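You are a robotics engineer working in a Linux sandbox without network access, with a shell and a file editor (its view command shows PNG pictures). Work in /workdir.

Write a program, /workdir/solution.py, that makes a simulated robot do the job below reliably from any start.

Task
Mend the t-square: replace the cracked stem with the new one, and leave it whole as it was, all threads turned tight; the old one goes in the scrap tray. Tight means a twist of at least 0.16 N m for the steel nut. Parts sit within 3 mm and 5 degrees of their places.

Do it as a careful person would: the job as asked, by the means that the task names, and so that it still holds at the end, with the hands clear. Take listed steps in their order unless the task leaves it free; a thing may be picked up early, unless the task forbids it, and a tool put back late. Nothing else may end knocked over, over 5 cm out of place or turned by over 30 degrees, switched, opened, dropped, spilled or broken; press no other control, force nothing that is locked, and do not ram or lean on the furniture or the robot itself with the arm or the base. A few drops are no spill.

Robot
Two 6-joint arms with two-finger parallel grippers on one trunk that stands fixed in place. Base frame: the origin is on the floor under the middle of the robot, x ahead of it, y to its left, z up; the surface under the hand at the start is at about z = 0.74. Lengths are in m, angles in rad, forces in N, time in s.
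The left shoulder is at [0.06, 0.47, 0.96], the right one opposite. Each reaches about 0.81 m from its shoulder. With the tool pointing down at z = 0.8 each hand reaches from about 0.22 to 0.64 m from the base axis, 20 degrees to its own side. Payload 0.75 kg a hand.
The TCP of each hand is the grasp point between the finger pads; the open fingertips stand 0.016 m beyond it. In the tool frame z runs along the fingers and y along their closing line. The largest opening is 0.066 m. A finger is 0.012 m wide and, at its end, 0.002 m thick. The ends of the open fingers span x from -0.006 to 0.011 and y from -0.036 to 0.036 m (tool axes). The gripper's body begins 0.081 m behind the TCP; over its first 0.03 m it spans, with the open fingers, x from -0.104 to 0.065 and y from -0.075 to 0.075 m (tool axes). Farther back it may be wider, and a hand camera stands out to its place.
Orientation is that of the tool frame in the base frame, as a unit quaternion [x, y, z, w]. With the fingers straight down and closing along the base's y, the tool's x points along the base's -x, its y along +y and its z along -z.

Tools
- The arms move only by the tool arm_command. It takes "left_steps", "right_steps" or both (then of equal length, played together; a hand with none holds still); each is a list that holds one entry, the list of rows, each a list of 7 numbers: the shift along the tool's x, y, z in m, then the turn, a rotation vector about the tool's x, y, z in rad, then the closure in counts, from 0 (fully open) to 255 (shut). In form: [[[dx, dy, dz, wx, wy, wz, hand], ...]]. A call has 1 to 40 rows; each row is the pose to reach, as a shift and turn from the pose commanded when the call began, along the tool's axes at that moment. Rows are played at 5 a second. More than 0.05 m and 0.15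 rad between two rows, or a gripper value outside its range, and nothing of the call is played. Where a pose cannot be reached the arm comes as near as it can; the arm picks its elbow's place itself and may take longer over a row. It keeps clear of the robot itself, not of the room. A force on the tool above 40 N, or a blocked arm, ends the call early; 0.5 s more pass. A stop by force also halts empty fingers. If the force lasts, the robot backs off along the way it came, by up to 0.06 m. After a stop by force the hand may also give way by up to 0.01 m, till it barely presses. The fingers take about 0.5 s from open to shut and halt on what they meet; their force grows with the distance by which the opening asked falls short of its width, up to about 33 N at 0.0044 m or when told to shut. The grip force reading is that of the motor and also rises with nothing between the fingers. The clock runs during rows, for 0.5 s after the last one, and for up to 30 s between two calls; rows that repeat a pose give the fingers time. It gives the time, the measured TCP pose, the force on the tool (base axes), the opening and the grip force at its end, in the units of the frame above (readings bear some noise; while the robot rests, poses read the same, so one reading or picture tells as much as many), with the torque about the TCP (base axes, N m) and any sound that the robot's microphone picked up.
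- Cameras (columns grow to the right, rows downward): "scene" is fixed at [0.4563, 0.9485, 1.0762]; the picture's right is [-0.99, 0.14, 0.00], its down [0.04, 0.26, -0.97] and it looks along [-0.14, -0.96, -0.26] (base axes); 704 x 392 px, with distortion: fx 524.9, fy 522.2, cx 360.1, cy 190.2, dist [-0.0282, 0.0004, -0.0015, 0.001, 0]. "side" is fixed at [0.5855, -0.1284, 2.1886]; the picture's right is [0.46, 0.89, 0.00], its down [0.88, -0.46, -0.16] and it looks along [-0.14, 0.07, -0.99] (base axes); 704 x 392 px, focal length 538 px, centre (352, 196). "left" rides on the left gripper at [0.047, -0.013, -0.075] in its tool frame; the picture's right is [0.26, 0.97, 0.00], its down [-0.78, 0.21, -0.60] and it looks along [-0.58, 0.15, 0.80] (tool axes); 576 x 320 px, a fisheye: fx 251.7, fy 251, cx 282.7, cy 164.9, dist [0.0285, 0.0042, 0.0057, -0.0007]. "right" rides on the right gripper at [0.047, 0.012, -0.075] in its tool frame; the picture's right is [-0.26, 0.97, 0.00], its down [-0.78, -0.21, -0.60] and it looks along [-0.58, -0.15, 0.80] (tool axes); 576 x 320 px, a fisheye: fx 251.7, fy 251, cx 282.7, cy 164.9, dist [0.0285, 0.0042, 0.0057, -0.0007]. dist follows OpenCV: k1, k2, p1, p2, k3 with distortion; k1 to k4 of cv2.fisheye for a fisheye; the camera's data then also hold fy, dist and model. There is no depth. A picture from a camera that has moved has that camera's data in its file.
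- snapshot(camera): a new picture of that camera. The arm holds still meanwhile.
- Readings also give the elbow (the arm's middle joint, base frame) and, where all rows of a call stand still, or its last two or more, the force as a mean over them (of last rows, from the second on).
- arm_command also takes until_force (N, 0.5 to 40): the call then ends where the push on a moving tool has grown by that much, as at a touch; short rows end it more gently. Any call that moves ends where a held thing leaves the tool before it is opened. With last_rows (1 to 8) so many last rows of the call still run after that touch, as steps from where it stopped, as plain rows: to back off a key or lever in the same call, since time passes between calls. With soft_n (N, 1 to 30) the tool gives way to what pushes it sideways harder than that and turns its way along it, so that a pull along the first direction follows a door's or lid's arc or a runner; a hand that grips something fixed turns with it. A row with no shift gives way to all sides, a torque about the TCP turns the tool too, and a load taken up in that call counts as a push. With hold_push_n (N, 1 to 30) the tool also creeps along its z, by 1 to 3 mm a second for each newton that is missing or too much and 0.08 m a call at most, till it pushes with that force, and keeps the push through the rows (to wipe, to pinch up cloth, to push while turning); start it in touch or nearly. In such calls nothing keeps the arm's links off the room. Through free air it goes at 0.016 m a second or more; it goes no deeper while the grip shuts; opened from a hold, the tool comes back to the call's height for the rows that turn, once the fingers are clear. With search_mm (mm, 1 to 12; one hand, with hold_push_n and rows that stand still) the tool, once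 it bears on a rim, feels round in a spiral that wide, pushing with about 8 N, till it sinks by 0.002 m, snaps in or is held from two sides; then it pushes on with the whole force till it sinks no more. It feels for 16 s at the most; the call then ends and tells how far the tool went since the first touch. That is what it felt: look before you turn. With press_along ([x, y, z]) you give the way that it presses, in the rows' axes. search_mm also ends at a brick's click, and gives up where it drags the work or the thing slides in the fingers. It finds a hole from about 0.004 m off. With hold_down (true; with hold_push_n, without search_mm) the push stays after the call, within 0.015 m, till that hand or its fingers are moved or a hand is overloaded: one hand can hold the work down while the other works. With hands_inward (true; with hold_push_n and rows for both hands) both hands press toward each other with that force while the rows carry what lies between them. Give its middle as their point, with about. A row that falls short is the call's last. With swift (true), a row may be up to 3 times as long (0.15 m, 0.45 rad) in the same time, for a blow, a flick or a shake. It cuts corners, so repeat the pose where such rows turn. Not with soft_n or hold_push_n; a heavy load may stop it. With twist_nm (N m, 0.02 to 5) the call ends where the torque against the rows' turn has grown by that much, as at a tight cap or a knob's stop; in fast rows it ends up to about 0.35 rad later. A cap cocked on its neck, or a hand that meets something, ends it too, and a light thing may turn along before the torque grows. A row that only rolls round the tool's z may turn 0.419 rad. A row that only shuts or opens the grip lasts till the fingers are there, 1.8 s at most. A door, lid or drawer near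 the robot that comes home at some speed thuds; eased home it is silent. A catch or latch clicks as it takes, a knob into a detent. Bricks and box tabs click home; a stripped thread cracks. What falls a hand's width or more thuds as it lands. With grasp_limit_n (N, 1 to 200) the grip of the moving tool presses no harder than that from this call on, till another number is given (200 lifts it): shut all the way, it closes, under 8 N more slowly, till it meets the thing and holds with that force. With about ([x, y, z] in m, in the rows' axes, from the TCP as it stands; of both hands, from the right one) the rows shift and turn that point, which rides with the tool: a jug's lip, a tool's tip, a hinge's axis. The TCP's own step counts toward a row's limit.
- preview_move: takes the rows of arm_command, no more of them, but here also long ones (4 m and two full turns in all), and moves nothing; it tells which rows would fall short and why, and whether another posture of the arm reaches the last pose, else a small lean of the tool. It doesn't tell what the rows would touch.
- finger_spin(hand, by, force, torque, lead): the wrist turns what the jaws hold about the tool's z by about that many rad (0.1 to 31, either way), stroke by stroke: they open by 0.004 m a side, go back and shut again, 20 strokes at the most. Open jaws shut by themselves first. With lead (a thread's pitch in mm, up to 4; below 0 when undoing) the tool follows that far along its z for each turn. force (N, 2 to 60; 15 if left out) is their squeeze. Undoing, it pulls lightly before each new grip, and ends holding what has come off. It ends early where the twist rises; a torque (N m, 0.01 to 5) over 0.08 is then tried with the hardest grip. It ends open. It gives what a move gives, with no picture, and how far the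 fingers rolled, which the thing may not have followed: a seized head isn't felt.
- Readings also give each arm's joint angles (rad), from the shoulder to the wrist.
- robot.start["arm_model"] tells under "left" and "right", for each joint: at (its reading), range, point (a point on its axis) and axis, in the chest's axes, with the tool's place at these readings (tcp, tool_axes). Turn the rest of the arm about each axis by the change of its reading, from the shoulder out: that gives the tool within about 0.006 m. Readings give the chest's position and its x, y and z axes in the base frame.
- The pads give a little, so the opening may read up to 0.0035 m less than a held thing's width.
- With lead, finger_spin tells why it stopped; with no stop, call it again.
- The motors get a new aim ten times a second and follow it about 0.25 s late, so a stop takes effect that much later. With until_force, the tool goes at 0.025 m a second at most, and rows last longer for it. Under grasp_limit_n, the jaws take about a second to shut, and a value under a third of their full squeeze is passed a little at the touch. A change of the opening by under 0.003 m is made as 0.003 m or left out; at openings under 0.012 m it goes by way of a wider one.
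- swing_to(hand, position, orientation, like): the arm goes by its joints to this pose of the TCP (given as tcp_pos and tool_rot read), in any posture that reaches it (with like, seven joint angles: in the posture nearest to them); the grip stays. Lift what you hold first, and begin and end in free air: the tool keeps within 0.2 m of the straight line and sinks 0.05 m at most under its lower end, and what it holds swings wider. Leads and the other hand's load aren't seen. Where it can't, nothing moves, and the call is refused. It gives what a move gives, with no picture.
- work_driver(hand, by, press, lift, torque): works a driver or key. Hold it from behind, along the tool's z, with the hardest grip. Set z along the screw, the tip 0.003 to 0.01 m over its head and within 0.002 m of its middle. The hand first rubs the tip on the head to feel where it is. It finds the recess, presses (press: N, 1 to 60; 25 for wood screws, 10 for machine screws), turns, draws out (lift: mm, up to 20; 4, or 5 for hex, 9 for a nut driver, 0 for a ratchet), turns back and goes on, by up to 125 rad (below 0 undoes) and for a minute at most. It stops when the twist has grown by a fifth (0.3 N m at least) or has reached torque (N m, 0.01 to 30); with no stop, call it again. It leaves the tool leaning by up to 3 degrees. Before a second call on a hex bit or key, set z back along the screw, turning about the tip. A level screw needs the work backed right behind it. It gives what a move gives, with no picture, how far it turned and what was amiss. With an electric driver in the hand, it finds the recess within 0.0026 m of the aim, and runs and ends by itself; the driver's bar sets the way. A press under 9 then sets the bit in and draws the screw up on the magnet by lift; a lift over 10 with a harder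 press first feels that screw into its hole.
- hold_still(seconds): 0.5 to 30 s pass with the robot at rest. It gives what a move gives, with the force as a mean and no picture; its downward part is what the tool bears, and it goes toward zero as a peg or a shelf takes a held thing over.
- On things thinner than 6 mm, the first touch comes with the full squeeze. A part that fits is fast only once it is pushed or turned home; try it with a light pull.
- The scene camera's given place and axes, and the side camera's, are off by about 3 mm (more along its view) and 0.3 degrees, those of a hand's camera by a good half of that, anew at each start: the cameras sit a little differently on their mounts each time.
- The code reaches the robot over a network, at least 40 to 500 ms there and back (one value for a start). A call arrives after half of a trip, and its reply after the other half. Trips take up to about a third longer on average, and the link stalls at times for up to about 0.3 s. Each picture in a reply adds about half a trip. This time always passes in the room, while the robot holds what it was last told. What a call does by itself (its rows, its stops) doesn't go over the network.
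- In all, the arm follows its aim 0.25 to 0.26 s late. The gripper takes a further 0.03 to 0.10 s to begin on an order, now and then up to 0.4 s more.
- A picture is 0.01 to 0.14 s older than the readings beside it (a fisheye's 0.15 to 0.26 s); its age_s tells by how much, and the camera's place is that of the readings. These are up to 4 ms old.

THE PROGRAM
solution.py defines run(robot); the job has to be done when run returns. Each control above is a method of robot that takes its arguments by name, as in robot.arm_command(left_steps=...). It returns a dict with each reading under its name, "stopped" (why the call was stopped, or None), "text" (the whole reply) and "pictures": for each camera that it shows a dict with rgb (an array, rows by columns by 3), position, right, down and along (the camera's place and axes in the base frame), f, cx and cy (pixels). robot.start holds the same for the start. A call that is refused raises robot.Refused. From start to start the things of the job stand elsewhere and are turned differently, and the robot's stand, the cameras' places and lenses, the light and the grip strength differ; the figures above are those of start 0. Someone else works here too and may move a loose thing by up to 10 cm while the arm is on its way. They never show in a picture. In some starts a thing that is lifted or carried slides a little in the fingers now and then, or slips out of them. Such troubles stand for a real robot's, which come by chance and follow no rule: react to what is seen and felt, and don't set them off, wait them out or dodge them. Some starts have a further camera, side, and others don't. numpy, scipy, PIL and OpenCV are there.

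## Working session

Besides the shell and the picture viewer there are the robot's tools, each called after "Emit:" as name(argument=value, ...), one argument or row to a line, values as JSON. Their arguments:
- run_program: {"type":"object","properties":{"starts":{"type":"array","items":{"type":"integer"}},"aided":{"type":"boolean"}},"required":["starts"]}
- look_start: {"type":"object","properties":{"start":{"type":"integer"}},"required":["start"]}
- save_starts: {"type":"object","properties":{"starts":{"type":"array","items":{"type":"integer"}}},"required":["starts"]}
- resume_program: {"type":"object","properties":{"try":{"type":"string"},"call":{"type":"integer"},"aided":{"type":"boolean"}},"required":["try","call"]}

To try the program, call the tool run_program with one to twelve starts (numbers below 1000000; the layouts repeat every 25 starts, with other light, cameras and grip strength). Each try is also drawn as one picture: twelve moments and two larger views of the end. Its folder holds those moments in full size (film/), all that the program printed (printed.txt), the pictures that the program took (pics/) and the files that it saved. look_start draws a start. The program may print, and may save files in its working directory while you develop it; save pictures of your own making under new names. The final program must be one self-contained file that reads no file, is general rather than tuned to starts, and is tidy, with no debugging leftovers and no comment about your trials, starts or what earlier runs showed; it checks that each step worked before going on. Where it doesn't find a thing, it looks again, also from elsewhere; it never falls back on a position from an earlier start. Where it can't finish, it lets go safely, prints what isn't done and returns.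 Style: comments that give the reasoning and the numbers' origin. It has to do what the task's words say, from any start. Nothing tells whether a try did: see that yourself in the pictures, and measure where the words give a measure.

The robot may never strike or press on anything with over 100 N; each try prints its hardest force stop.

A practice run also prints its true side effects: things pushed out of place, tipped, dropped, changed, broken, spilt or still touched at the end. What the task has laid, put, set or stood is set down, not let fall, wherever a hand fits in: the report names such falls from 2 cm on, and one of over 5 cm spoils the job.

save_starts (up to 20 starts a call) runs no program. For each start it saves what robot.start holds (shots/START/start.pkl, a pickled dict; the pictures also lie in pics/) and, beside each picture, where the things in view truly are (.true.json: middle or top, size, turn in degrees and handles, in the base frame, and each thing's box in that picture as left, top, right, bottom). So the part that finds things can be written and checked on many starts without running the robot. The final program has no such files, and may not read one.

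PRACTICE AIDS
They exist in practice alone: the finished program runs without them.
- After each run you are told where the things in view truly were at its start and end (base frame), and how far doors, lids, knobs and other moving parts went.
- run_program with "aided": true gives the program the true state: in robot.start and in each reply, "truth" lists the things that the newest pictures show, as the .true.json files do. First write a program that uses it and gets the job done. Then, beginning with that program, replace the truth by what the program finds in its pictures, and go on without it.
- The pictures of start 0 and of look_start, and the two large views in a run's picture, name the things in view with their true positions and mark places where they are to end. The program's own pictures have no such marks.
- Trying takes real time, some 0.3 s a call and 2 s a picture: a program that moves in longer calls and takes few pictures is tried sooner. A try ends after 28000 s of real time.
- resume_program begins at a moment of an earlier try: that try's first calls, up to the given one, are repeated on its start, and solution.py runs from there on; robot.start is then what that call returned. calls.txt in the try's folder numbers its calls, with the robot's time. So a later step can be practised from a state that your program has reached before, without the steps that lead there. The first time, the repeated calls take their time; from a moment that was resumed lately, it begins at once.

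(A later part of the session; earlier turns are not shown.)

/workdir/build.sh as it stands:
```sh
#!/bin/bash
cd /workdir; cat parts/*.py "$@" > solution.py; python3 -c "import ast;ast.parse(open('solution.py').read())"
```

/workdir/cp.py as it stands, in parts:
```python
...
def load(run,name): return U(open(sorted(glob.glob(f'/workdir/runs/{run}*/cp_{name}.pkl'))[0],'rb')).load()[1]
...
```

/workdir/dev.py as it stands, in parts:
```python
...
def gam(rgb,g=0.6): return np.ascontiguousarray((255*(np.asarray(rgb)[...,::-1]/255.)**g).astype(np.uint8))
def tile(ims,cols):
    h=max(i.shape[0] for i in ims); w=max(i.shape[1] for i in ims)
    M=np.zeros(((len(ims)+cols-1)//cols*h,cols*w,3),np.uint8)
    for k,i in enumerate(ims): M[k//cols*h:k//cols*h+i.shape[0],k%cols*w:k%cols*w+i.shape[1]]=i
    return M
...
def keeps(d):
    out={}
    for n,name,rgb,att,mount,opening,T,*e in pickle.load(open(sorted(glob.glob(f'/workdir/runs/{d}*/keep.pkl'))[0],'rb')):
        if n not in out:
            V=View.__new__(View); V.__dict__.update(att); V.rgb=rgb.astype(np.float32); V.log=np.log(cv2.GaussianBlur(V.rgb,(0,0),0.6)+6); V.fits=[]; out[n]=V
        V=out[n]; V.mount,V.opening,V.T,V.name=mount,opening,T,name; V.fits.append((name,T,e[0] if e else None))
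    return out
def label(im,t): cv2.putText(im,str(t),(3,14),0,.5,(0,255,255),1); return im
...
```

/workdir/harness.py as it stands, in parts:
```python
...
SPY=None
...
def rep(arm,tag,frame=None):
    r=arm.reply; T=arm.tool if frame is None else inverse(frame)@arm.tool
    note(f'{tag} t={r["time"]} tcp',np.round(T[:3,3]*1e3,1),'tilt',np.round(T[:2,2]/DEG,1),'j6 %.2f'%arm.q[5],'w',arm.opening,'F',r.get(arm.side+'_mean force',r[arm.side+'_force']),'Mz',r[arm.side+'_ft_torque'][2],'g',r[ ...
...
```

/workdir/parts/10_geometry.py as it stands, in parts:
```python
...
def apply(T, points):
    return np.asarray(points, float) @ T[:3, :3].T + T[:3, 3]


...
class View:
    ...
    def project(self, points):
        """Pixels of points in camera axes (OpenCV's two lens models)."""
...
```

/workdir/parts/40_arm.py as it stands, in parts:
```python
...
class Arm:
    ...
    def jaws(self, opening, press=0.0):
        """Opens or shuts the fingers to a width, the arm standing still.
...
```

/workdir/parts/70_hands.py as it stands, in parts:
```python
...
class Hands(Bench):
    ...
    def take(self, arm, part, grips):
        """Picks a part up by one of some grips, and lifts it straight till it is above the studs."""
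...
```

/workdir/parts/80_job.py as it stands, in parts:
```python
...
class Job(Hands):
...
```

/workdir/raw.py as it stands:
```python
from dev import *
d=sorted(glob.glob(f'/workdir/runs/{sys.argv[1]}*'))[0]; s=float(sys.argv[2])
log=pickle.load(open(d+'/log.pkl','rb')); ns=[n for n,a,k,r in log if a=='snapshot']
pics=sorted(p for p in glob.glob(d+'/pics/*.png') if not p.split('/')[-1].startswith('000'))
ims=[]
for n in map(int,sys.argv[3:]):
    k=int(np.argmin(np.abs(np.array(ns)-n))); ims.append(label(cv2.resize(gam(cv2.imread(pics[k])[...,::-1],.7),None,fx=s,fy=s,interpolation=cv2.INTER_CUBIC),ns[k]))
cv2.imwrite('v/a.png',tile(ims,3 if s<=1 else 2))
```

Emit:
run_program(
  starts=[14,15,16],
  aided=true,
)

```text
start 14: the program ran to its end; ended at 1372 s after 804 calls; force stops 0; side effects: none; picture: runs/025_start14/film.png
truly, at the start (base frame, m): setting jig middle [0.623, 0.06, 0.754], turned -55.0 degrees; walnut square head middle [0.543, 0.175, 0.772], turned -55.0 degrees; new stem middle [0.528, -0.242, 0.762], turned -176.0 degrees; clamp strip middle [0.543, 0.175, 0.777], turned -55.0 degrees; steel nut middle [0.517, 0.157, 0.787], turned -55.0 degrees; steel nut middle [0.569, 0.193, 0.787], turned -55.0 degrees; cracked stem middle [0.62, 0.065, 0.771], turned -55.0 degrees; scrap tray top [0.566, 0.371, 0.744], turned 8.0 degrees; spare stem board middle [0.528, -0.242, 0.75], turned -176.0 degrees; scrap tray middle [0.566, 0.371, 0.755], turned 8.0 degrees
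truly, at the end (base frame, m): setting jig middle [0.623, 0.06, 0.754], turned -55.0 degrees; walnut square head middle [0.544, 0.175, 0.772], turned -55.0 degrees; new stem middle [0.528, -0.242, 0.762], turned -176.0 degrees; clamp strip middle [0.544, 0.175, 0.777], turned -55.0 degrees; steel nut middle [0.544, 0.152, 0.783], turned 76.0 degrees; steel nut middle [0.57, 0.193, 0.787], turned -55.0 degrees; cracked stem middle [0.62, 0.065, 0.771], turned -55.0 degrees; scrap tray top [0.566, 0.371, 0.744], turned 8.0 degrees; spare stem board middle [0.528, -0.242, 0.75], turned -176.0 degrees; scrap tray middle [0.566, 0.371, 0.755], turned 8.0 degrees
setback: dropped on purpose
solution.py:1268: RuntimeWarning: invalid value encountered in arccos
  note("spot", part.name, T[:3, 3] * 1e3, "yaw %.0f tilt %.0f" % (yaw_of(T) / DEG, np.arccos(T[2, 2]) / DEG), "%.2f %.2f w%.2f %d" % (found.support, found.share, found.weakest, found.count), "gap %.0f %.0f" % (gaps.min() * 1e3, np.percentile(gaps, 15) * 1e3), self.colourless(view, shape, found.T))  # DEV
setback: the first nut is nowhere to be seen
setback: the first nut is not where it was
setback: the first nut is nowhere to be seen
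setback: the first nut is nowhere to be seen
setback: the first nut is nowhere to be seen
setback: the first nut is nowhere to be seen
setback: the first nut is nowhere to be seen
setback: the first nut is nowhere to be seen
setback: the first nut is nowhere to be seen
setback: the first nut is nowhere to be seen
setback: the first nut is nowhere to be seen
setback: the first nut is nowhere to be seen
setback: the first nut is nowhere to be seen
not done: take off the first nut; take off the second nut; take off the clamp strip; lay the cracked stem in the scrap tray

start 15: the program ran to its end; ended at 747 s after 435 calls; force stops 5, the hardest at 56 N; side effects: none; picture: runs/025_start15/film.png
truly, at the start (base frame, m): setting jig middle [0.426, 0.015, 0.754], turned -104.0 degrees; walnut square head middle [0.461, 0.15, 0.772], turned -104.0 degrees; new stem middle [0.467, -0.305, 0.762], turned 175.0 degrees; clamp strip middle [0.461, 0.15, 0.777], turned -104.0 degrees; steel nut middle [0.43, 0.158, 0.787], turned -104.0 degrees; steel nut middle [0.492, 0.142, 0.787], turned -104.0 degrees; cracked stem middle [0.428, 0.021, 0.771], turned -104.0 degrees; scrap tray top [0.448, 0.321, 0.744], turned 6.0 degrees; spare stem board middle [0.467, -0.305, 0.75], turned 175.0 degrees; scrap tray middle [0.448, 0.321, 0.755], turned 6.0 degrees
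truly, at the end (base frame, m): setting jig middle [0.426, 0.015, 0.754], turned -104.0 degrees; walnut square head middle [0.462, 0.15, 0.772], turned -104.0 degrees; new stem middle [0.467, -0.305, 0.762], turned 175.0 degrees; clamp strip middle [0.462, 0.15, 0.777], turned -104.0 degrees; steel nut middle [0.137, 0.119, 0.052], turned -66.0 degrees; steel nut middle [0.493, 0.142, 0.787], turned -104.0 degrees; cracked stem middle [0.428, 0.02, 0.771], turned -104.0 degrees; scrap tray top [0.448, 0.321, 0.744], turned 6.0 degrees; scrap tray middle [0.448, 0.321, 0.755], turned 6.0 degrees; spare stem board middle [0.467, -0.305, 0.75], turned 175.0 degrees
setback: dropped on purpose
solution.py:1268: RuntimeWarning: invalid value encountered in arccos
  note("spot", part.name, T[:3, 3] * 1e3, "yaw %.0f tilt %.0f" % (yaw_of(T) / DEG, np.arccos(T[2, 2]) / DEG), "%.2f %.2f w%.2f %d" % (found.support, found.share, found.weakest, found.count), "gap %.0f %.0f" % (gaps.min() * 1e3, np.percentile(gaps, 15) * 1e3), self.colourless(view, shape, found.T))  # DEV
setback: dropped on purpose
setback: the first nut is nowhere to be seen
setback: the first nut is nowhere to be seen
setback: the first nut is nowhere to be seen
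setback: the first nut is nowhere to be seen
setback: the right arm did not get there (stopped in row 10 (right hand): the force on the tool passed its limit at 41 N (the readings are from after the stop); the commanded pose is now the measured one)
setback: the right arm did not get there (stopped in row 3 (right hand): the force on the tool passed its limit at 53 N (the readings are from after the stop); the commanded pose is now the measured one)
setback: the right arm did not get there (stopped in row 3 (right hand): the force on the tool passed its limit at 56 N (the readings are from after the stop); the commanded pose is now the measured one)
setback: the right arm did not get there (stopped in row 5 (right hand): the arm was blocked (hand on something outside); the commanded pose is now the measured one)
setback: the right arm did not get there (stopped in row 3 (right hand): the force on the tool passed its limit at 55 N (the readings are from after the stop); the commanded pose is now the measured one)
setback: the right arm did not get there (stopped in row 5 (right hand): the arm was blocked (hand on something outside); the commanded pose is now the measured one)
setback: the right arm did not get there (stopped in row 2 (right hand): the force on the tool passed its limit at 53 N (the readings are from after the stop); the commanded pose is now the measured one)
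setback: the right arm did not get there (stopped in row 5 (right hand): the arm was blocked (hand on something outside); the commanded pose is now the measured one)
not done: take off the first nut; take off the second nut; take off the clamp strip; lay the cracked stem in the scrap tray

start 16: the program ran to its end; ended at 676 s after 452 calls; force stops 0; side effects: none; picture: runs/025_start16/film.png
truly, at the start (base frame, m): setting jig middle [0.422, -0.02, 0.754], turned -90.0 degrees; walnut square head middle [0.422, 0.12, 0.772], turned -90.0 degrees; new stem middle [0.526, -0.317, 0.762], turned -162.0 degrees; clamp strip middle [0.422, 0.12, 0.777], turned -90.0 degrees; steel nut middle [0.39, 0.12, 0.787], turned -90.0 degrees; steel nut middle [0.454, 0.12, 0.787], turned -90.0 degrees; cracked stem middle [0.422, -0.014, 0.771], turned -90.0 degrees; scrap tray top [0.501, 0.265, 0.744], turned 2.0 degrees; scrap tray middle [0.501, 0.265, 0.755], turned 2.0 degrees
truly, at the end (base frame, m): setting jig middle [0.422, -0.02, 0.754], turned -90.0 degrees; walnut square head middle [0.423, 0.119, 0.772], turned -90.0 degrees; new stem middle [0.526, -0.317, 0.762], turned -162.0 degrees; clamp strip middle [0.423, 0.119, 0.777], turned -90.0 degrees; steel nut middle [0.399, 0.177, 0.746], turned 66.0 degrees; steel nut middle [0.455, 0.119, 0.787], turned -90.0 degrees; cracked stem middle [0.422, -0.015, 0.771], turned -90.0 degrees; scrap tray top [0.501, 0.266, 0.744], turned 2.0 degrees; scrap tray middle [0.501, 0.266, 0.755], turned 2.0 degrees; spare stem board middle [0.526, -0.317, 0.75], turned -162.0 degrees
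setback: dropped on purpose
solution.py:1268: RuntimeWarning: invalid value encountered in arccos
  note("spot", part.name, T[:3, 3] * 1e3, "yaw %.0f tilt %.0f" % (yaw_of(T) / DEG, np.arccos(T[2, 2]) / DEG), "%.2f %.2f w%.2f %d" % (found.support, found.share, found.weakest, found.count), "gap %.0f %.0f" % (gaps.min() * 1e3, np.percentile(gaps, 15) * 1e3), self.colourless(view, shape, found.T))  # DEV
setback: the left hand cannot get at the first nut
setback: the left hand cannot get at the first nut
setback: the left hand cannot get at the first nut
setback: the left hand cannot get at the first nut
setback: the first nut is nowhere to be seen
setback: the left hand cannot get at the first nut
setback: the left hand cannot get at the first nut
setback: the left hand cannot get at the first nut
setback: the left hand cannot get at the first nut
setback: the left hand cannot get at the first nut
setback: the left hand cannot get at the first nut
setback: the left hand cannot get at the first nut
setback: the first nut is nowhere to be seen
not done: take off the first nut; take off the second nut; take off the clamp strip; lay the cracked stem in the scrap tray
```

```bash
cd /workdir && for s in 14 15 16; do echo == $s; grep -E "DROP|REGAIN|SETBACK" runs/025_start$s/notes.txt | cut -c1-260 | head -7; done
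```

```text
== 14
[83] DROP first nut [ 6.56 -7.23 66.  ] [-7.49 -4.33 -3.74]
[83] SETBACK dropped on purpose
[142] SETBACK the first nut is nowhere to be seen
[170] REGAIN first nut [ 21.98 -11.32  35.99] yaw 54 tilt 5 flat False studs False TRUE [(array([ 0.48,  1.25, 32.  ]), 0, 0), (array([ 19.33, -11.94,  43.  ]), 131, 44), (array([ 0.65, 32.87, 47.  ]), 0, 0)]
[173] SETBACK the first nut is not where it was
[230] SETBACK the first nut is nowhere to be seen
[286] SETBACK the first nut is nowhere to be seen
== 15
[79] DROP first nut [  0.71 -30.27  66.  ] [-0.94  2.13 -2.83]
[79] SETBACK dropped on purpose
[86] REGAIN first nut [ 0.84 -0.07 41.43] yaw 103 tilt 0 flat False studs False TRUE [(array([ 0.3 ,  2.27, 32.  ]), 0, 0), (array([ 1.51,  1.54, 47.  ]), 223, 180), (array([ 0.56, 34.29, 47.  ]), 0, 0)]
[100] DROP first nut [ 19.36 -39.71  66.  ] [  4.02 -11.47  10.31]
[100] SETBACK dropped on purpose
[164] SETBACK the first nut is nowhere to be seen
[229] SETBACK the first nut is nowhere to be seen
== 16
[83] DROP first nut [-17.72 -11.76  66.  ] [ -8.66  13.27 -12.29]
[83] SETBACK dropped on purpose
[110] REGAIN first nut [-57.13 -23.48   6.26] yaw 90 tilt 0 flat True studs False TRUE [(array([ 1.,  1., 32.]), 0, 0), (array([-57., -23.,   6.]), 156, 0), (array([ 1., 33., 47.]), 0, 0)]
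[110] SETBACK the left hand cannot get at the first nut
[120] REGAIN first nut [-57.05 -23.5    6.26] yaw 90 tilt 0 flat True studs False TRUE [(array([ 1.,  1., 32.]), 0, 0), (array([-57., -23.,   6.]), 156, 0), (array([ 1., 33., 47.]), 0, 0)]
[120] SETBACK the left hand cannot get at the first nut
[164] REGAIN first nut [-57.06 -23.6    6.26] yaw 90 tilt 0 flat True studs False TRUE [(array([ 1.,  1., 32.]), 0, 0), (array([-57., -23.,   6.]), 156, 0), (array([ 1., 33., 47.]), 0, 0)]
```

View /workdir/runs/025_start15/film.png

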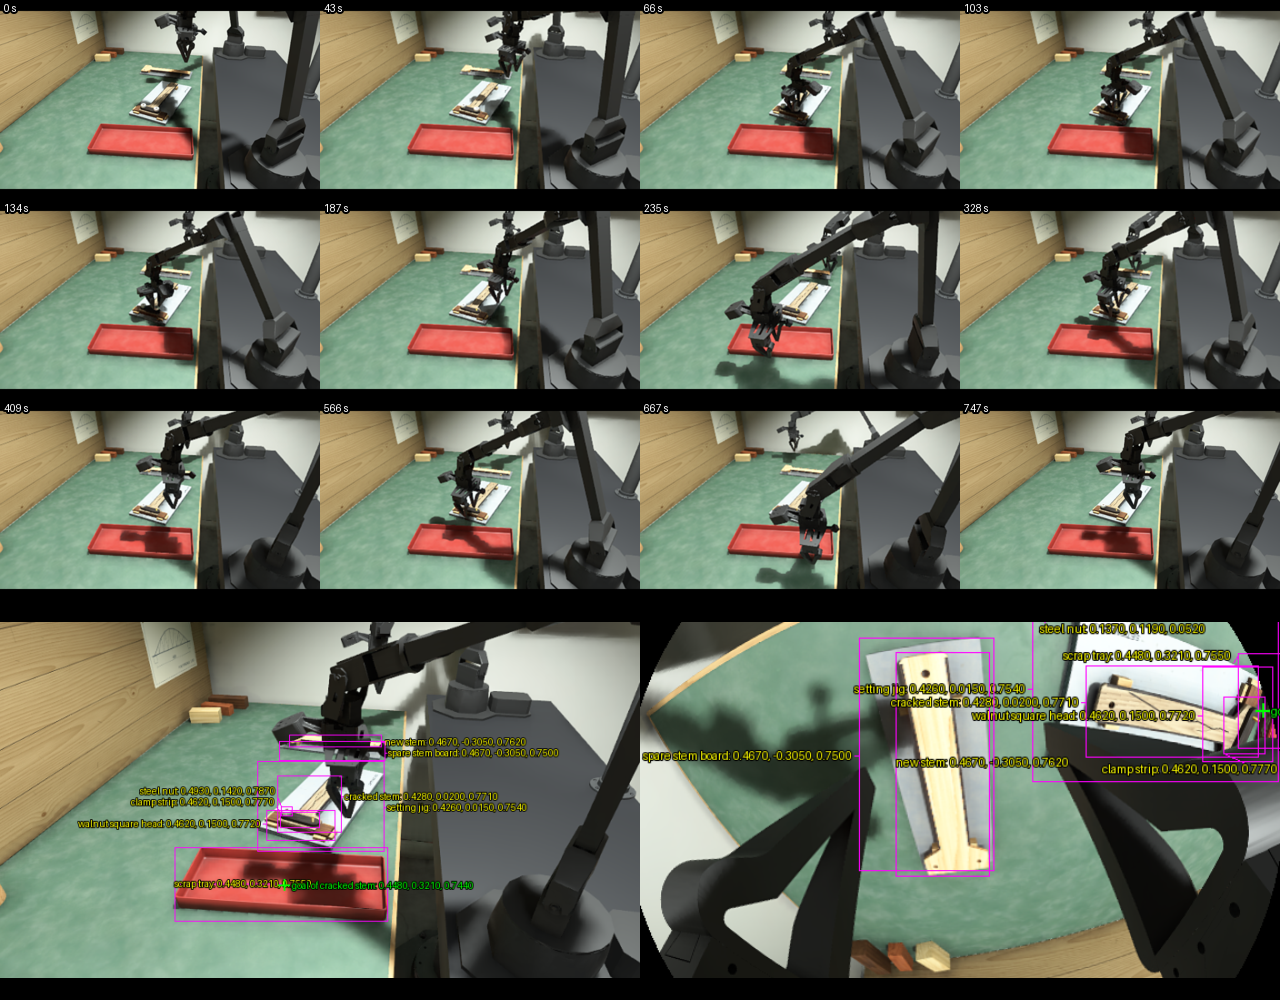

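```bash
cd /workdir && python3 - <<'E'
import pickle,numpy as np
np.set_printoptions(precision=3,suppress=True,linewidth=200)
log=pickle.load(open('runs/025_start15/log.pkl','rb'))
for n,a,k,r in log:
    if n>=412 and 'time' in r and n<430:
        print(n,[x for x in k][0],len(list(k.values())[0][0]),'R',np.array(r['right_tcp_pos']),np.array(r['right_joint angles']),np.array(r['right_force']),'L',np.array(r['left_tcp_pos']),(r['stopped'] or '')[:30])
E
python3 raw.py 025_start14 1 87 89 168 170 172 101 2>&1 | tail -1; grep "spot" runs/025_start14/notes.txt | awk -F'[][]' '$2<=88' | cut -c1-130 | grep nut | head -8
```

```text
412 right_steps 10 R [ 0.437 -0.613  0.835] [-0.394  0.374  0.     1.855  0.086  0.909 -0.244] [ 0.3 -0.2  0.8] L [0.331 0.306 0.94 ] stopped in row 10 (right hand)
413 right_steps 5 R [ 0.427 -0.613  0.842] [-0.407  0.358  0.     1.852  0.082  0.972 -0.342] [  2.6  23.1 -18.1] L [0.331 0.306 0.94 ] 
415 right_steps 5 R [ 0.439 -0.61   0.844] [-0.391  0.391  0.     1.789  0.087  1.021 -0.241] [ 4.4 -1.  -1.5] L [0.331 0.306 0.94 ] stopped in row 3 (right hand):
416 right_steps 5 R [ 0.427 -0.615  0.848] [-0.408  0.337  0.     1.861  0.075  0.969 -0.377] [ 11.   16.9 -12.5] L [0.331 0.306 0.94 ] 
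418 right_steps 5 R [ 0.437 -0.611  0.845] [-0.394  0.377  0.     1.808  0.087  1.004 -0.262] [ 4.  -2.5 -2.2] L [0.331 0.306 0.94 ] stopped in row 3 (right hand):
419 right_steps 5 R [ 0.429 -0.613  0.847] [-0.401  0.347  0.     1.85   0.075  0.976 -0.358] [ 0.2  0.4 -0.3] L [0.331 0.306 0.94 ] stopped in row 5 (right hand):
420 right_steps 4 R [ 0.429 -0.615  0.848] [-0.403  0.347  0.     1.845  0.072  0.983 -0.356] [ -2.1  26.1 -16.1] L [0.331 0.306 0.94 ] 
422 right_steps 5 R [ 0.439 -0.611  0.844] [-0.389  0.386  0.     1.798  0.079  1.011 -0.244] [ 4.5 -1.3 -1.2] L [0.331 0.306 0.94 ] stopped in row 3 (right hand):
423 right_steps 5 R [ 0.43  -0.614  0.846] [-0.4    0.354  0.     1.841  0.072  0.979 -0.36 ] [ 0.   1.1 -0.2] L [0.331 0.306 0.94 ] stopped in row 5 (right hand):
424 right_steps 4 R [ 0.431 -0.615  0.846] [-0.401  0.354  0.     1.838  0.07   0.981 -0.354] [ -0.8  25.8 -17. ] L [0.331 0.306 0.94 ] 
426 right_steps 5 R [ 0.439 -0.612  0.844] [-0.389  0.387  0.     1.798  0.075  1.005 -0.262] [ 5.2 -2.4 -1.2] L [0.331 0.306 0.94 ] stopped in row 2 (right hand):
427 right_steps 5 R [ 0.431 -0.614  0.844] [-0.396  0.363  0.     1.833  0.063  0.984 -0.353] [-0.8  1.1 -0.5] L [0.331 0.306 0.94 ] stopped in row 5 (right hand):
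428 left_steps 2 R [ 0.432 -0.614  0.844] [-0.396  0.363  0.     1.833  0.063  0.984 -0.351] [-1.   0.7 -0.7] L [0.334 0.304 0.937] 
429 left_steps 3 R [ 0.432 -0.614  0.844] [-0.396  0.363  0.     1.833  0.063  0.984 -0.351] [-0.8  1.5  0.1] L [0.334 0.304 0.937] 
[88] spot first nut [543.76 152.93 779.07] yaw -0 tilt 4 0.53 0.48 w0.54 25 gap -2 3 True
[88] spot first nut [552.06 192.37 766.5 ] yaw 0 tilt 0 0.00 0.00 w0.00 0 gap -27 -27 True
[88] spot first nut [541.75 159.68 796.05] yaw 4 tilt 32 0.17 0.16 w0.18 9 gap 16 17 False
[88] spot first nut [546.84 191.66 777.96] yaw 0 tilt 1 0.54 0.41 w0.54 14 gap -3 -3 True
[88] spot first nut [573.47 173.86 793.34] yaw -0 tilt 4 0.12 0.12 w0.14 6 gap -0 20 True
[88] spot first nut [581.14 171.7  780.84] yaw 0 tilt 1 0.29 0.29 w0.27 15 gap 8 8 True
[88] spot first nut [506.05 145.09 768.04] yaw -0 tilt 4 0.39 0.28 w0.40 11 gap -13 -12 False
[88] spot first nut [677.91 101.07 756.86] yaw 0 tilt 0 0.41 0.41 w0.40 21 gap 3 3 True
```

View /workdir/v/a.png

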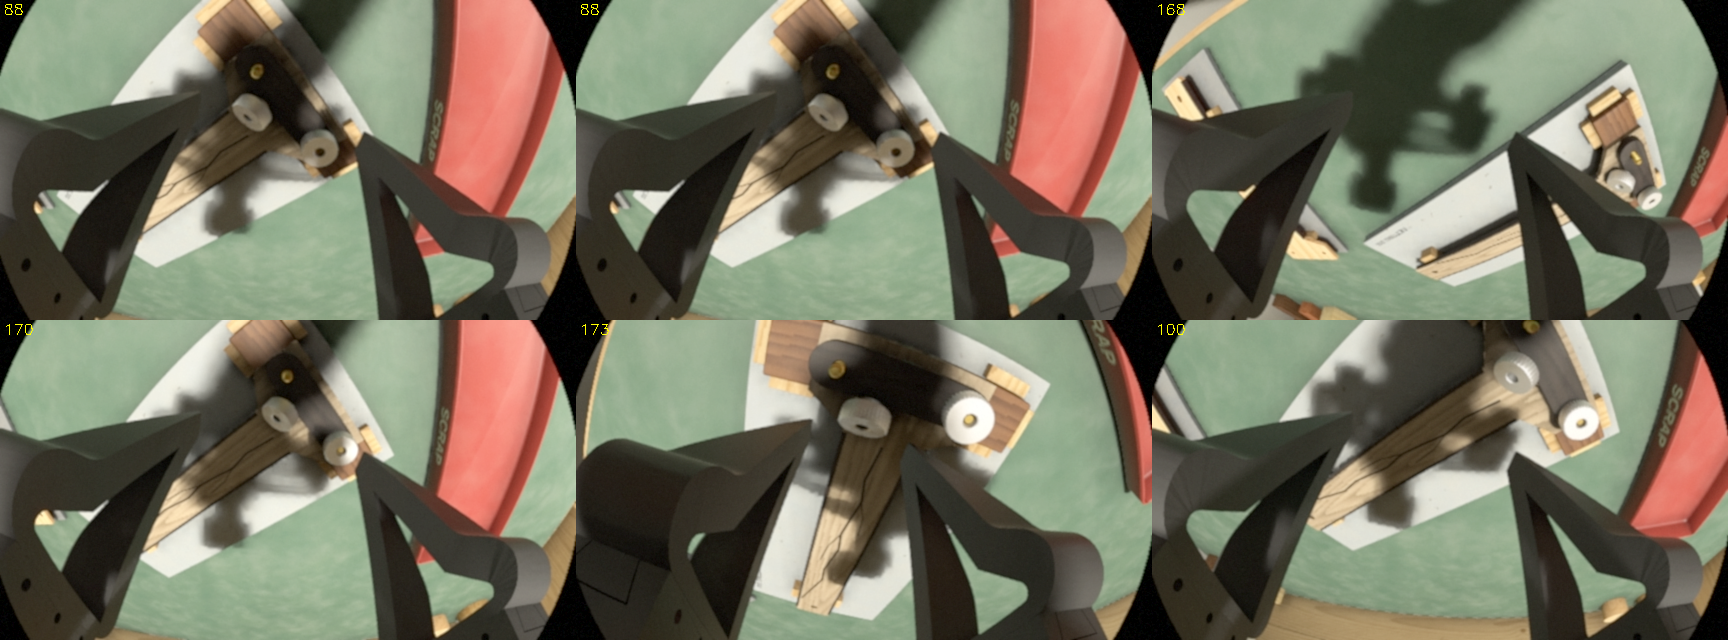

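```bash
cd /workdir && python3 - <<'E'
from dev import *
K=keeps('025_start15'); print([(n,K[n].name) for n in K if 80<n<101])
ims=[]
for n in K:
    if 84<n<99 and 'nut' in K[n].name:
        V=K[n]; c=V.project(apply(V.T,(0,0,0.008))); r=int(251*0.022/np.linalg.norm(V.T[:3,3]))
        im=cv2.getRectSubPix(gam(V.rgb,.6),(2*r,2*r),tuple(map(float,c))); ims.append(label(cv2.resize(im,(380,380),interpolation=cv2.INTER_CUBIC),n))
K=keeps('025_start14')
for n in (173,):
    V=K[n]; c=V.project(apply(V.T,(0,0,0.008))); r=int(251*0.022/np.linalg.norm(V.T[:3,3]))
    im=cv2.getRectSubPix(gam(V.rgb,.6),(2*r,2*r),tuple(map(float,c))); ims.append(label(cv2.resize(im,(380,380),interpolation=cv2.INTER_CUBIC),n))
cv2.imwrite('v/a.png',tile(ims,4))
E
grep -v "\] spot" runs/025_start15/notes.txt | awk -F'[][]' '$2>=84 && $2<=100' | grep -v look | cut -c1-170; python3 -c "
import pickle;s=pickle.load(open('runs/025_start15/start.pkl','rb'));print(s['arm_model']['left']['range'])"
```

```text
[(84, 'first nut'), (86, 'first nut'), (89, 'first nut'), (91, 'first nut'), (97, 'first nut')]
[86] REGAIN first nut [ 0.84 -0.07 41.43] yaw 103 tilt 0 flat False studs False TRUE [(array([ 0.3 ,  2.27, 32.  ]), 0, 0), (array([ 1.51,  1.54, 47.  ]), 223, 180), (arr
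[89] see first nut 0.80 0.79 0.19 e0.80 46 [-1.31  0.81  1.13] [ 2.36  3.27 -0.02]
[91] see first nut 0.82 0.75 0.12 e0.82 43 [-0.61  0.62  0.17] [-0.13 -0.07  0.  ]
[94] at first nut t=160.4 tcp [ 0.1  0.  22. ] tilt [-0.4 -0.1] j6 -0.06 w 0.038 F [-5.5, 3.4, 0.6] Mz 0.01 g 0.1  
[97] see first nut 0.96 0.88 0.00 e0.95 30 [-3.08  1.63  7.88] [-0.4   0.19  0.06]
[100] TEXT arm_command heard: thud
[100] DROP first nut [ 19.36 -39.71  66.  ] [  4.02 -11.47  10.31]
[100] SETBACK dropped on purpose
[[-3.05433, 3.05433], [-1.81514, 1.22173], [0.0, 0.0], [0.03491, 3.10669], [-3.05433, 3.05433], [-1.8326, 2.19911], [-3.05433, 3.05433]]
```

View /workdir/v/a.png

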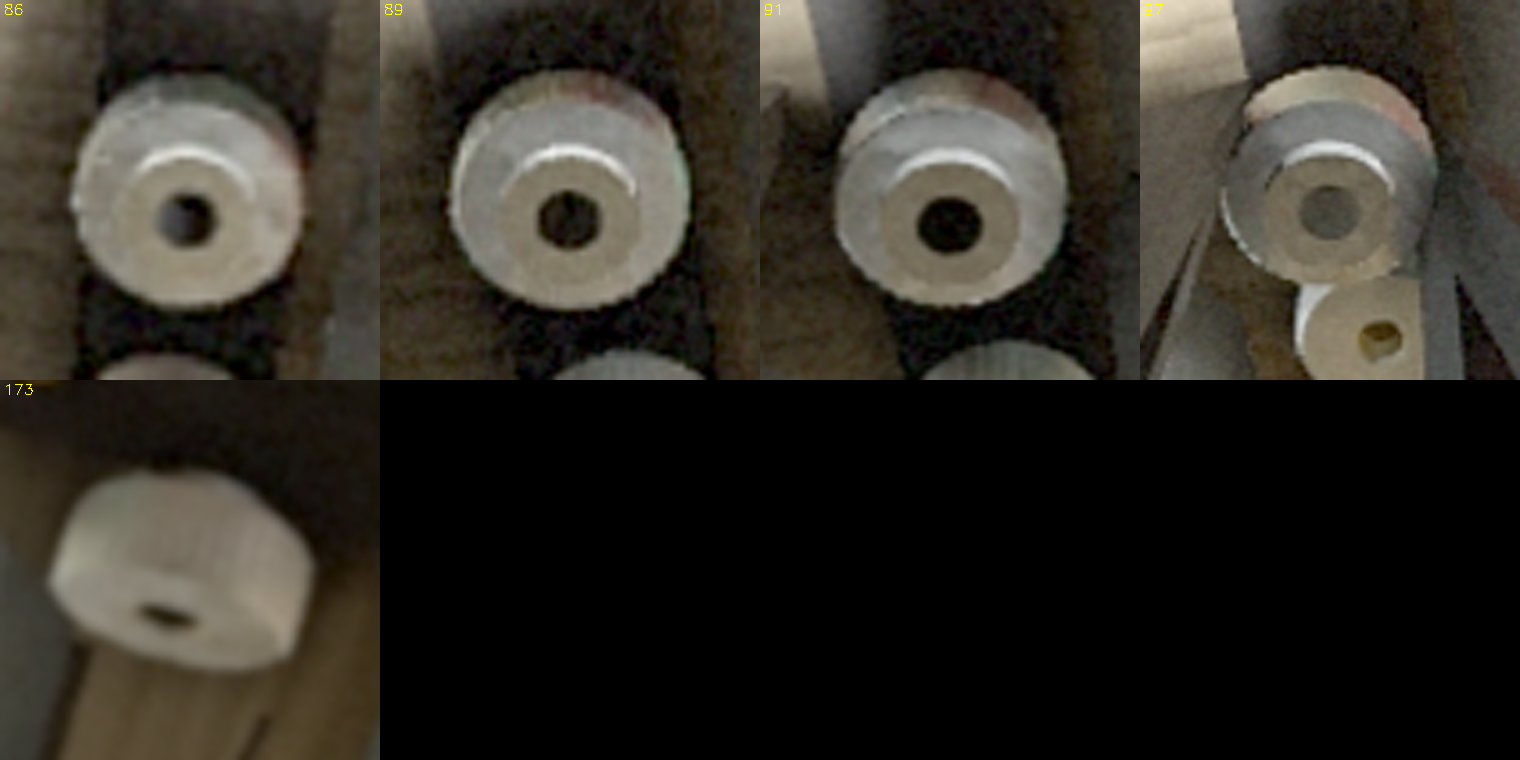

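```bash
cd /workdir && cat > gentle.py <<'E'


# ======== gentle-grip experiment
_lift=Job.lift
def lift(self,arm,part):
    arm.jaws(0)
    arm.take(SPY.arm_command(**{arm.side+'_steps':[[[0,0,0,0,0,0,255]]*3]},grasp_limit_n=7))
    rep(arm,'gentle')
    try: _lift(self,arm,part)
    finally: rep(arm,'lifted')
Job.lift=lift
_aside=Job.set_aside
def aside(self,arm,part):
    _aside(self,arm,part)
    arm.take(SPY.arm_command(**{arm.side+'_steps':[[[0,0,0,0,0,0,arm.closure]]]},grasp_limit_n=200))
Job.set_aside=aside
Job.TRIES=1
Job.let_go=lambda self:SPY.hold_still(seconds=3)
_steps=Job.steps
Job.steps=lambda self:_steps(self)[:3]
E
./build.sh harness.py gentle.py
```

```text
(no output)
```

Emit:
run_program(
  starts=[110,112],
)

```text
start 110: the program ran to its end; ended at 356 s after 187 calls; force stops 0; side effects: none; picture: runs/026_start110/film.png
truly, at the start (base frame, m): setting jig middle [0.419, -0.046, 0.754], turned -102.0 degrees; walnut square head middle [0.449, 0.091, 0.772], turned -102.0 degrees; new stem middle [0.45, -0.339, 0.762], turned -175.0 degrees; clamp strip middle [0.449, 0.091, 0.777], turned -102.0 degrees; steel nut middle [0.417, 0.097, 0.787], turned -102.0 degrees; steel nut middle [0.48, 0.084, 0.787], turned -102.0 degrees; cracked stem middle [0.42, -0.04, 0.771], turned -102.0 degrees; scrap tray top [0.466, 0.284, 0.744], turned 15.0 degrees; spare stem board middle [0.45, -0.339, 0.75], turned -175.0 degrees; scrap tray middle [0.466, 0.284, 0.755], turned 15.0 degrees
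truly, at the end (base frame, m): setting jig middle [0.419, -0.047, 0.754], turned -102.0 degrees; walnut square head middle [0.45, 0.09, 0.772], turned -102.0 degrees; new stem middle [0.45, -0.339, 0.762], turned -175.0 degrees; clamp strip middle [0.318, 0.09, 0.744], turned -12.0 degrees; steel nut middle [0.381, 0.039, 0.76], turned -121.0 degrees; steel nut middle [0.503, 0.149, 0.746], turned -116.0 degrees; cracked stem middle [0.421, -0.042, 0.771], turned -102.0 degrees; scrap tray top [0.466, 0.284, 0.744], turned 15.0 degrees; spare stem board middle [0.45, -0.339, 0.75], turned -175.0 degrees; scrap tray middle [0.466, 0.284, 0.755], turned 15.0 degrees
the t-square is mended

start 112: the program ran to its end; ended at 174 s after 90 calls; force stops 0; side effects: none; picture: runs/026_start112/film.png
truly, at the start (base frame, m): setting jig middle [0.551, 0.051, 0.754], turned -74.0 degrees; walnut square head middle [0.513, 0.186, 0.772], turned -74.0 degrees; new stem middle [0.444, -0.26, 0.762], turned 168.0 degrees; clamp strip middle [0.513, 0.186, 0.777], turned -74.0 degrees; steel nut middle [0.482, 0.177, 0.787], turned -74.0 degrees; steel nut middle [0.543, 0.195, 0.787], turned -74.0 degrees; cracked stem middle [0.549, 0.057, 0.771], turned -74.0 degrees; scrap tray top [0.444, 0.343, 0.744], turned 2.0 degrees; spare stem board middle [0.444, -0.26, 0.75], turned 168.0 degrees; scrap tray middle [0.444, 0.343, 0.755], turned 2.0 degrees
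truly, at the end (base frame, m): setting jig middle [0.551, 0.051, 0.754], turned -74.0 degrees; walnut square head middle [0.512, 0.186, 0.772], turned -74.0 degrees; new stem middle [0.444, -0.26, 0.762], turned 168.0 degrees; clamp strip middle [0.512, 0.186, 0.777], turned -74.0 degrees; steel nut middle [0.464, 0.121, 0.76], turned -119.0 degrees; steel nut middle [0.543, 0.195, 0.787], turned -74.0 degrees; cracked stem middle [0.549, 0.057, 0.771], turned -74.0 degrees; scrap tray top [0.444, 0.343, 0.744], turned 2.0 degrees; spare stem board middle [0.444, -0.26, 0.75], turned 168.0 degrees; scrap tray middle [0.444, 0.343, 0.755], turned 2.0 degrees
setback: the left arm did not get there (stopped in row 4 (left hand): the held thing left the tool; the commanded pose is now the measured one)
not done: take off the first nut; take off the second nut; take off the clamp strip
```

```bash
cd /workdir && for s in 110 112; do grep -E "gentle|lifted|SETBACK|set down|TEXT" runs/026_start$s/notes.txt | grep -v "torque grew" | cut -c1-190; done; python3 - <<'E'
import pickle,numpy as np
np.set_printoptions(precision=3,suppress=True,linewidth=200)
log=pickle.load(open('runs/026_start112/log.pkl','rb'))
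for n,a,k,r in log[-9:]:
    if 'time' in r: print(n,a,r['time'],np.array(r['left_tcp_pos']),r['left_gripper_width'],r['left_grasp_force'],(r['stopped'] or '')[:50])
E
```

```text
[82] gentle t=168.1 tcp [425.5  95.5 808.1] tilt [0.4 0.1] j6 2.91 w 0.0221 F [-2.21, 2.22, -0.17] Mz -0.01 g 9.1  
[84] lifted t=169.6 tcp [427.   94.6 823.5] tilt [ 0.6 -0.2] j6 2.91 w 0.0221 F [2.8, -3.7, -2.0] Mz -0.02 g 8.2  
[90] set down t=180.3 tcp [-0.   0.1 23.2] tilt [-2.1 -1.7] j6 0.12 w 0.0221 F [0.8, -1.0, 5.5] Mz 0.05 g 9.1  
[154] gentle t=302.6 tcp [489.3  79.9 810. ] tilt [0.3 0. ] j6 2.91 w 0.0221 F [-3.0, 2.72, -0.61] Mz -0.01 g 8.9  
[156] lifted t=304.0 tcp [490.9  78.  820.8] tilt [ 0.9 -0.2] j6 2.91 w 0.0221 F [1.6, -2.3, -3.3] Mz 0.0 g 8.9  
[162] set down t=314.4 tcp [ 1.4  1.8 20.3] tilt [-0.1  0.4] j6 -0.11 w 0.0221 F [-4.8, 4.4, 2.7] Mz 0.01 g 9.4  
[175] gentle t=334.1 tcp [460.7  87.1 792.3] tilt [-0.1  0.3] j6 0.56 w 0.0234 F [-2.21, 1.42, 0.27] Mz -0.03 g 9.0  
[177] lifted t=336.0 tcp [461.1  86.4 819.2] tilt [-0.2  0.2] j6 0.56 w 0.0234 F [1.1, -2.1, -3.3] Mz 0.01 g 9.5  
[182] set down t=346.7 tcp [-0.7  4.1 21.3] tilt [-0.1  1.4] j6 2.34 w 0.0236 F [-4.1, 4.7, 6.1] Mz 0.03 g 7.7  
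[84] gentle t=159.9 tcp [482.9 173.7 807.4] tilt [ 0.5 -0.3] j6 2.92 w 0.0219 F [1.78, -1.09, 0.15] Mz 0.03 g 8.7  
[86] lifted t=161.2 tcp [482.7 173.2 821.2] tilt [0.5 0. ] j6 2.92 w 0.0219 F [0.2, -0.3, -3.2] Mz -0.05 g 8.6  
[88] TEXT arm_command stopped in row 4 (left hand): the held thing left the tool; the commanded pose is now the measured one
[88] SETBACK the left arm did not get there (stopped in row 4 (left hand): the held thing left the tool; the commanded pose is now the measured one)
82 arm_command 157.3 [0.483 0.173 0.806] 0.0216 25.1 
83 arm_command 158.6 [0.482 0.173 0.806] 0.0216 25.0 
84 arm_command 159.9 [0.482 0.173 0.806] 0.0219 8.7 
85 arm_command 161.2 [0.481 0.174 0.819] 0.0219 8.6 
87 arm_command 164.0 [0.482 0.173 0.822] 0.0219 8.2 
88 arm_command 166.6 [0.478 0.108 0.822] 0.0051 0.1 stopped in row 4 (left hand): the held thing left 
89 hold_still 170.3 [0.477 0.107 0.822] 0.0 9.4 
90 hold_still 174.2 [0.477 0.107 0.822] 0.0 8.9 
```

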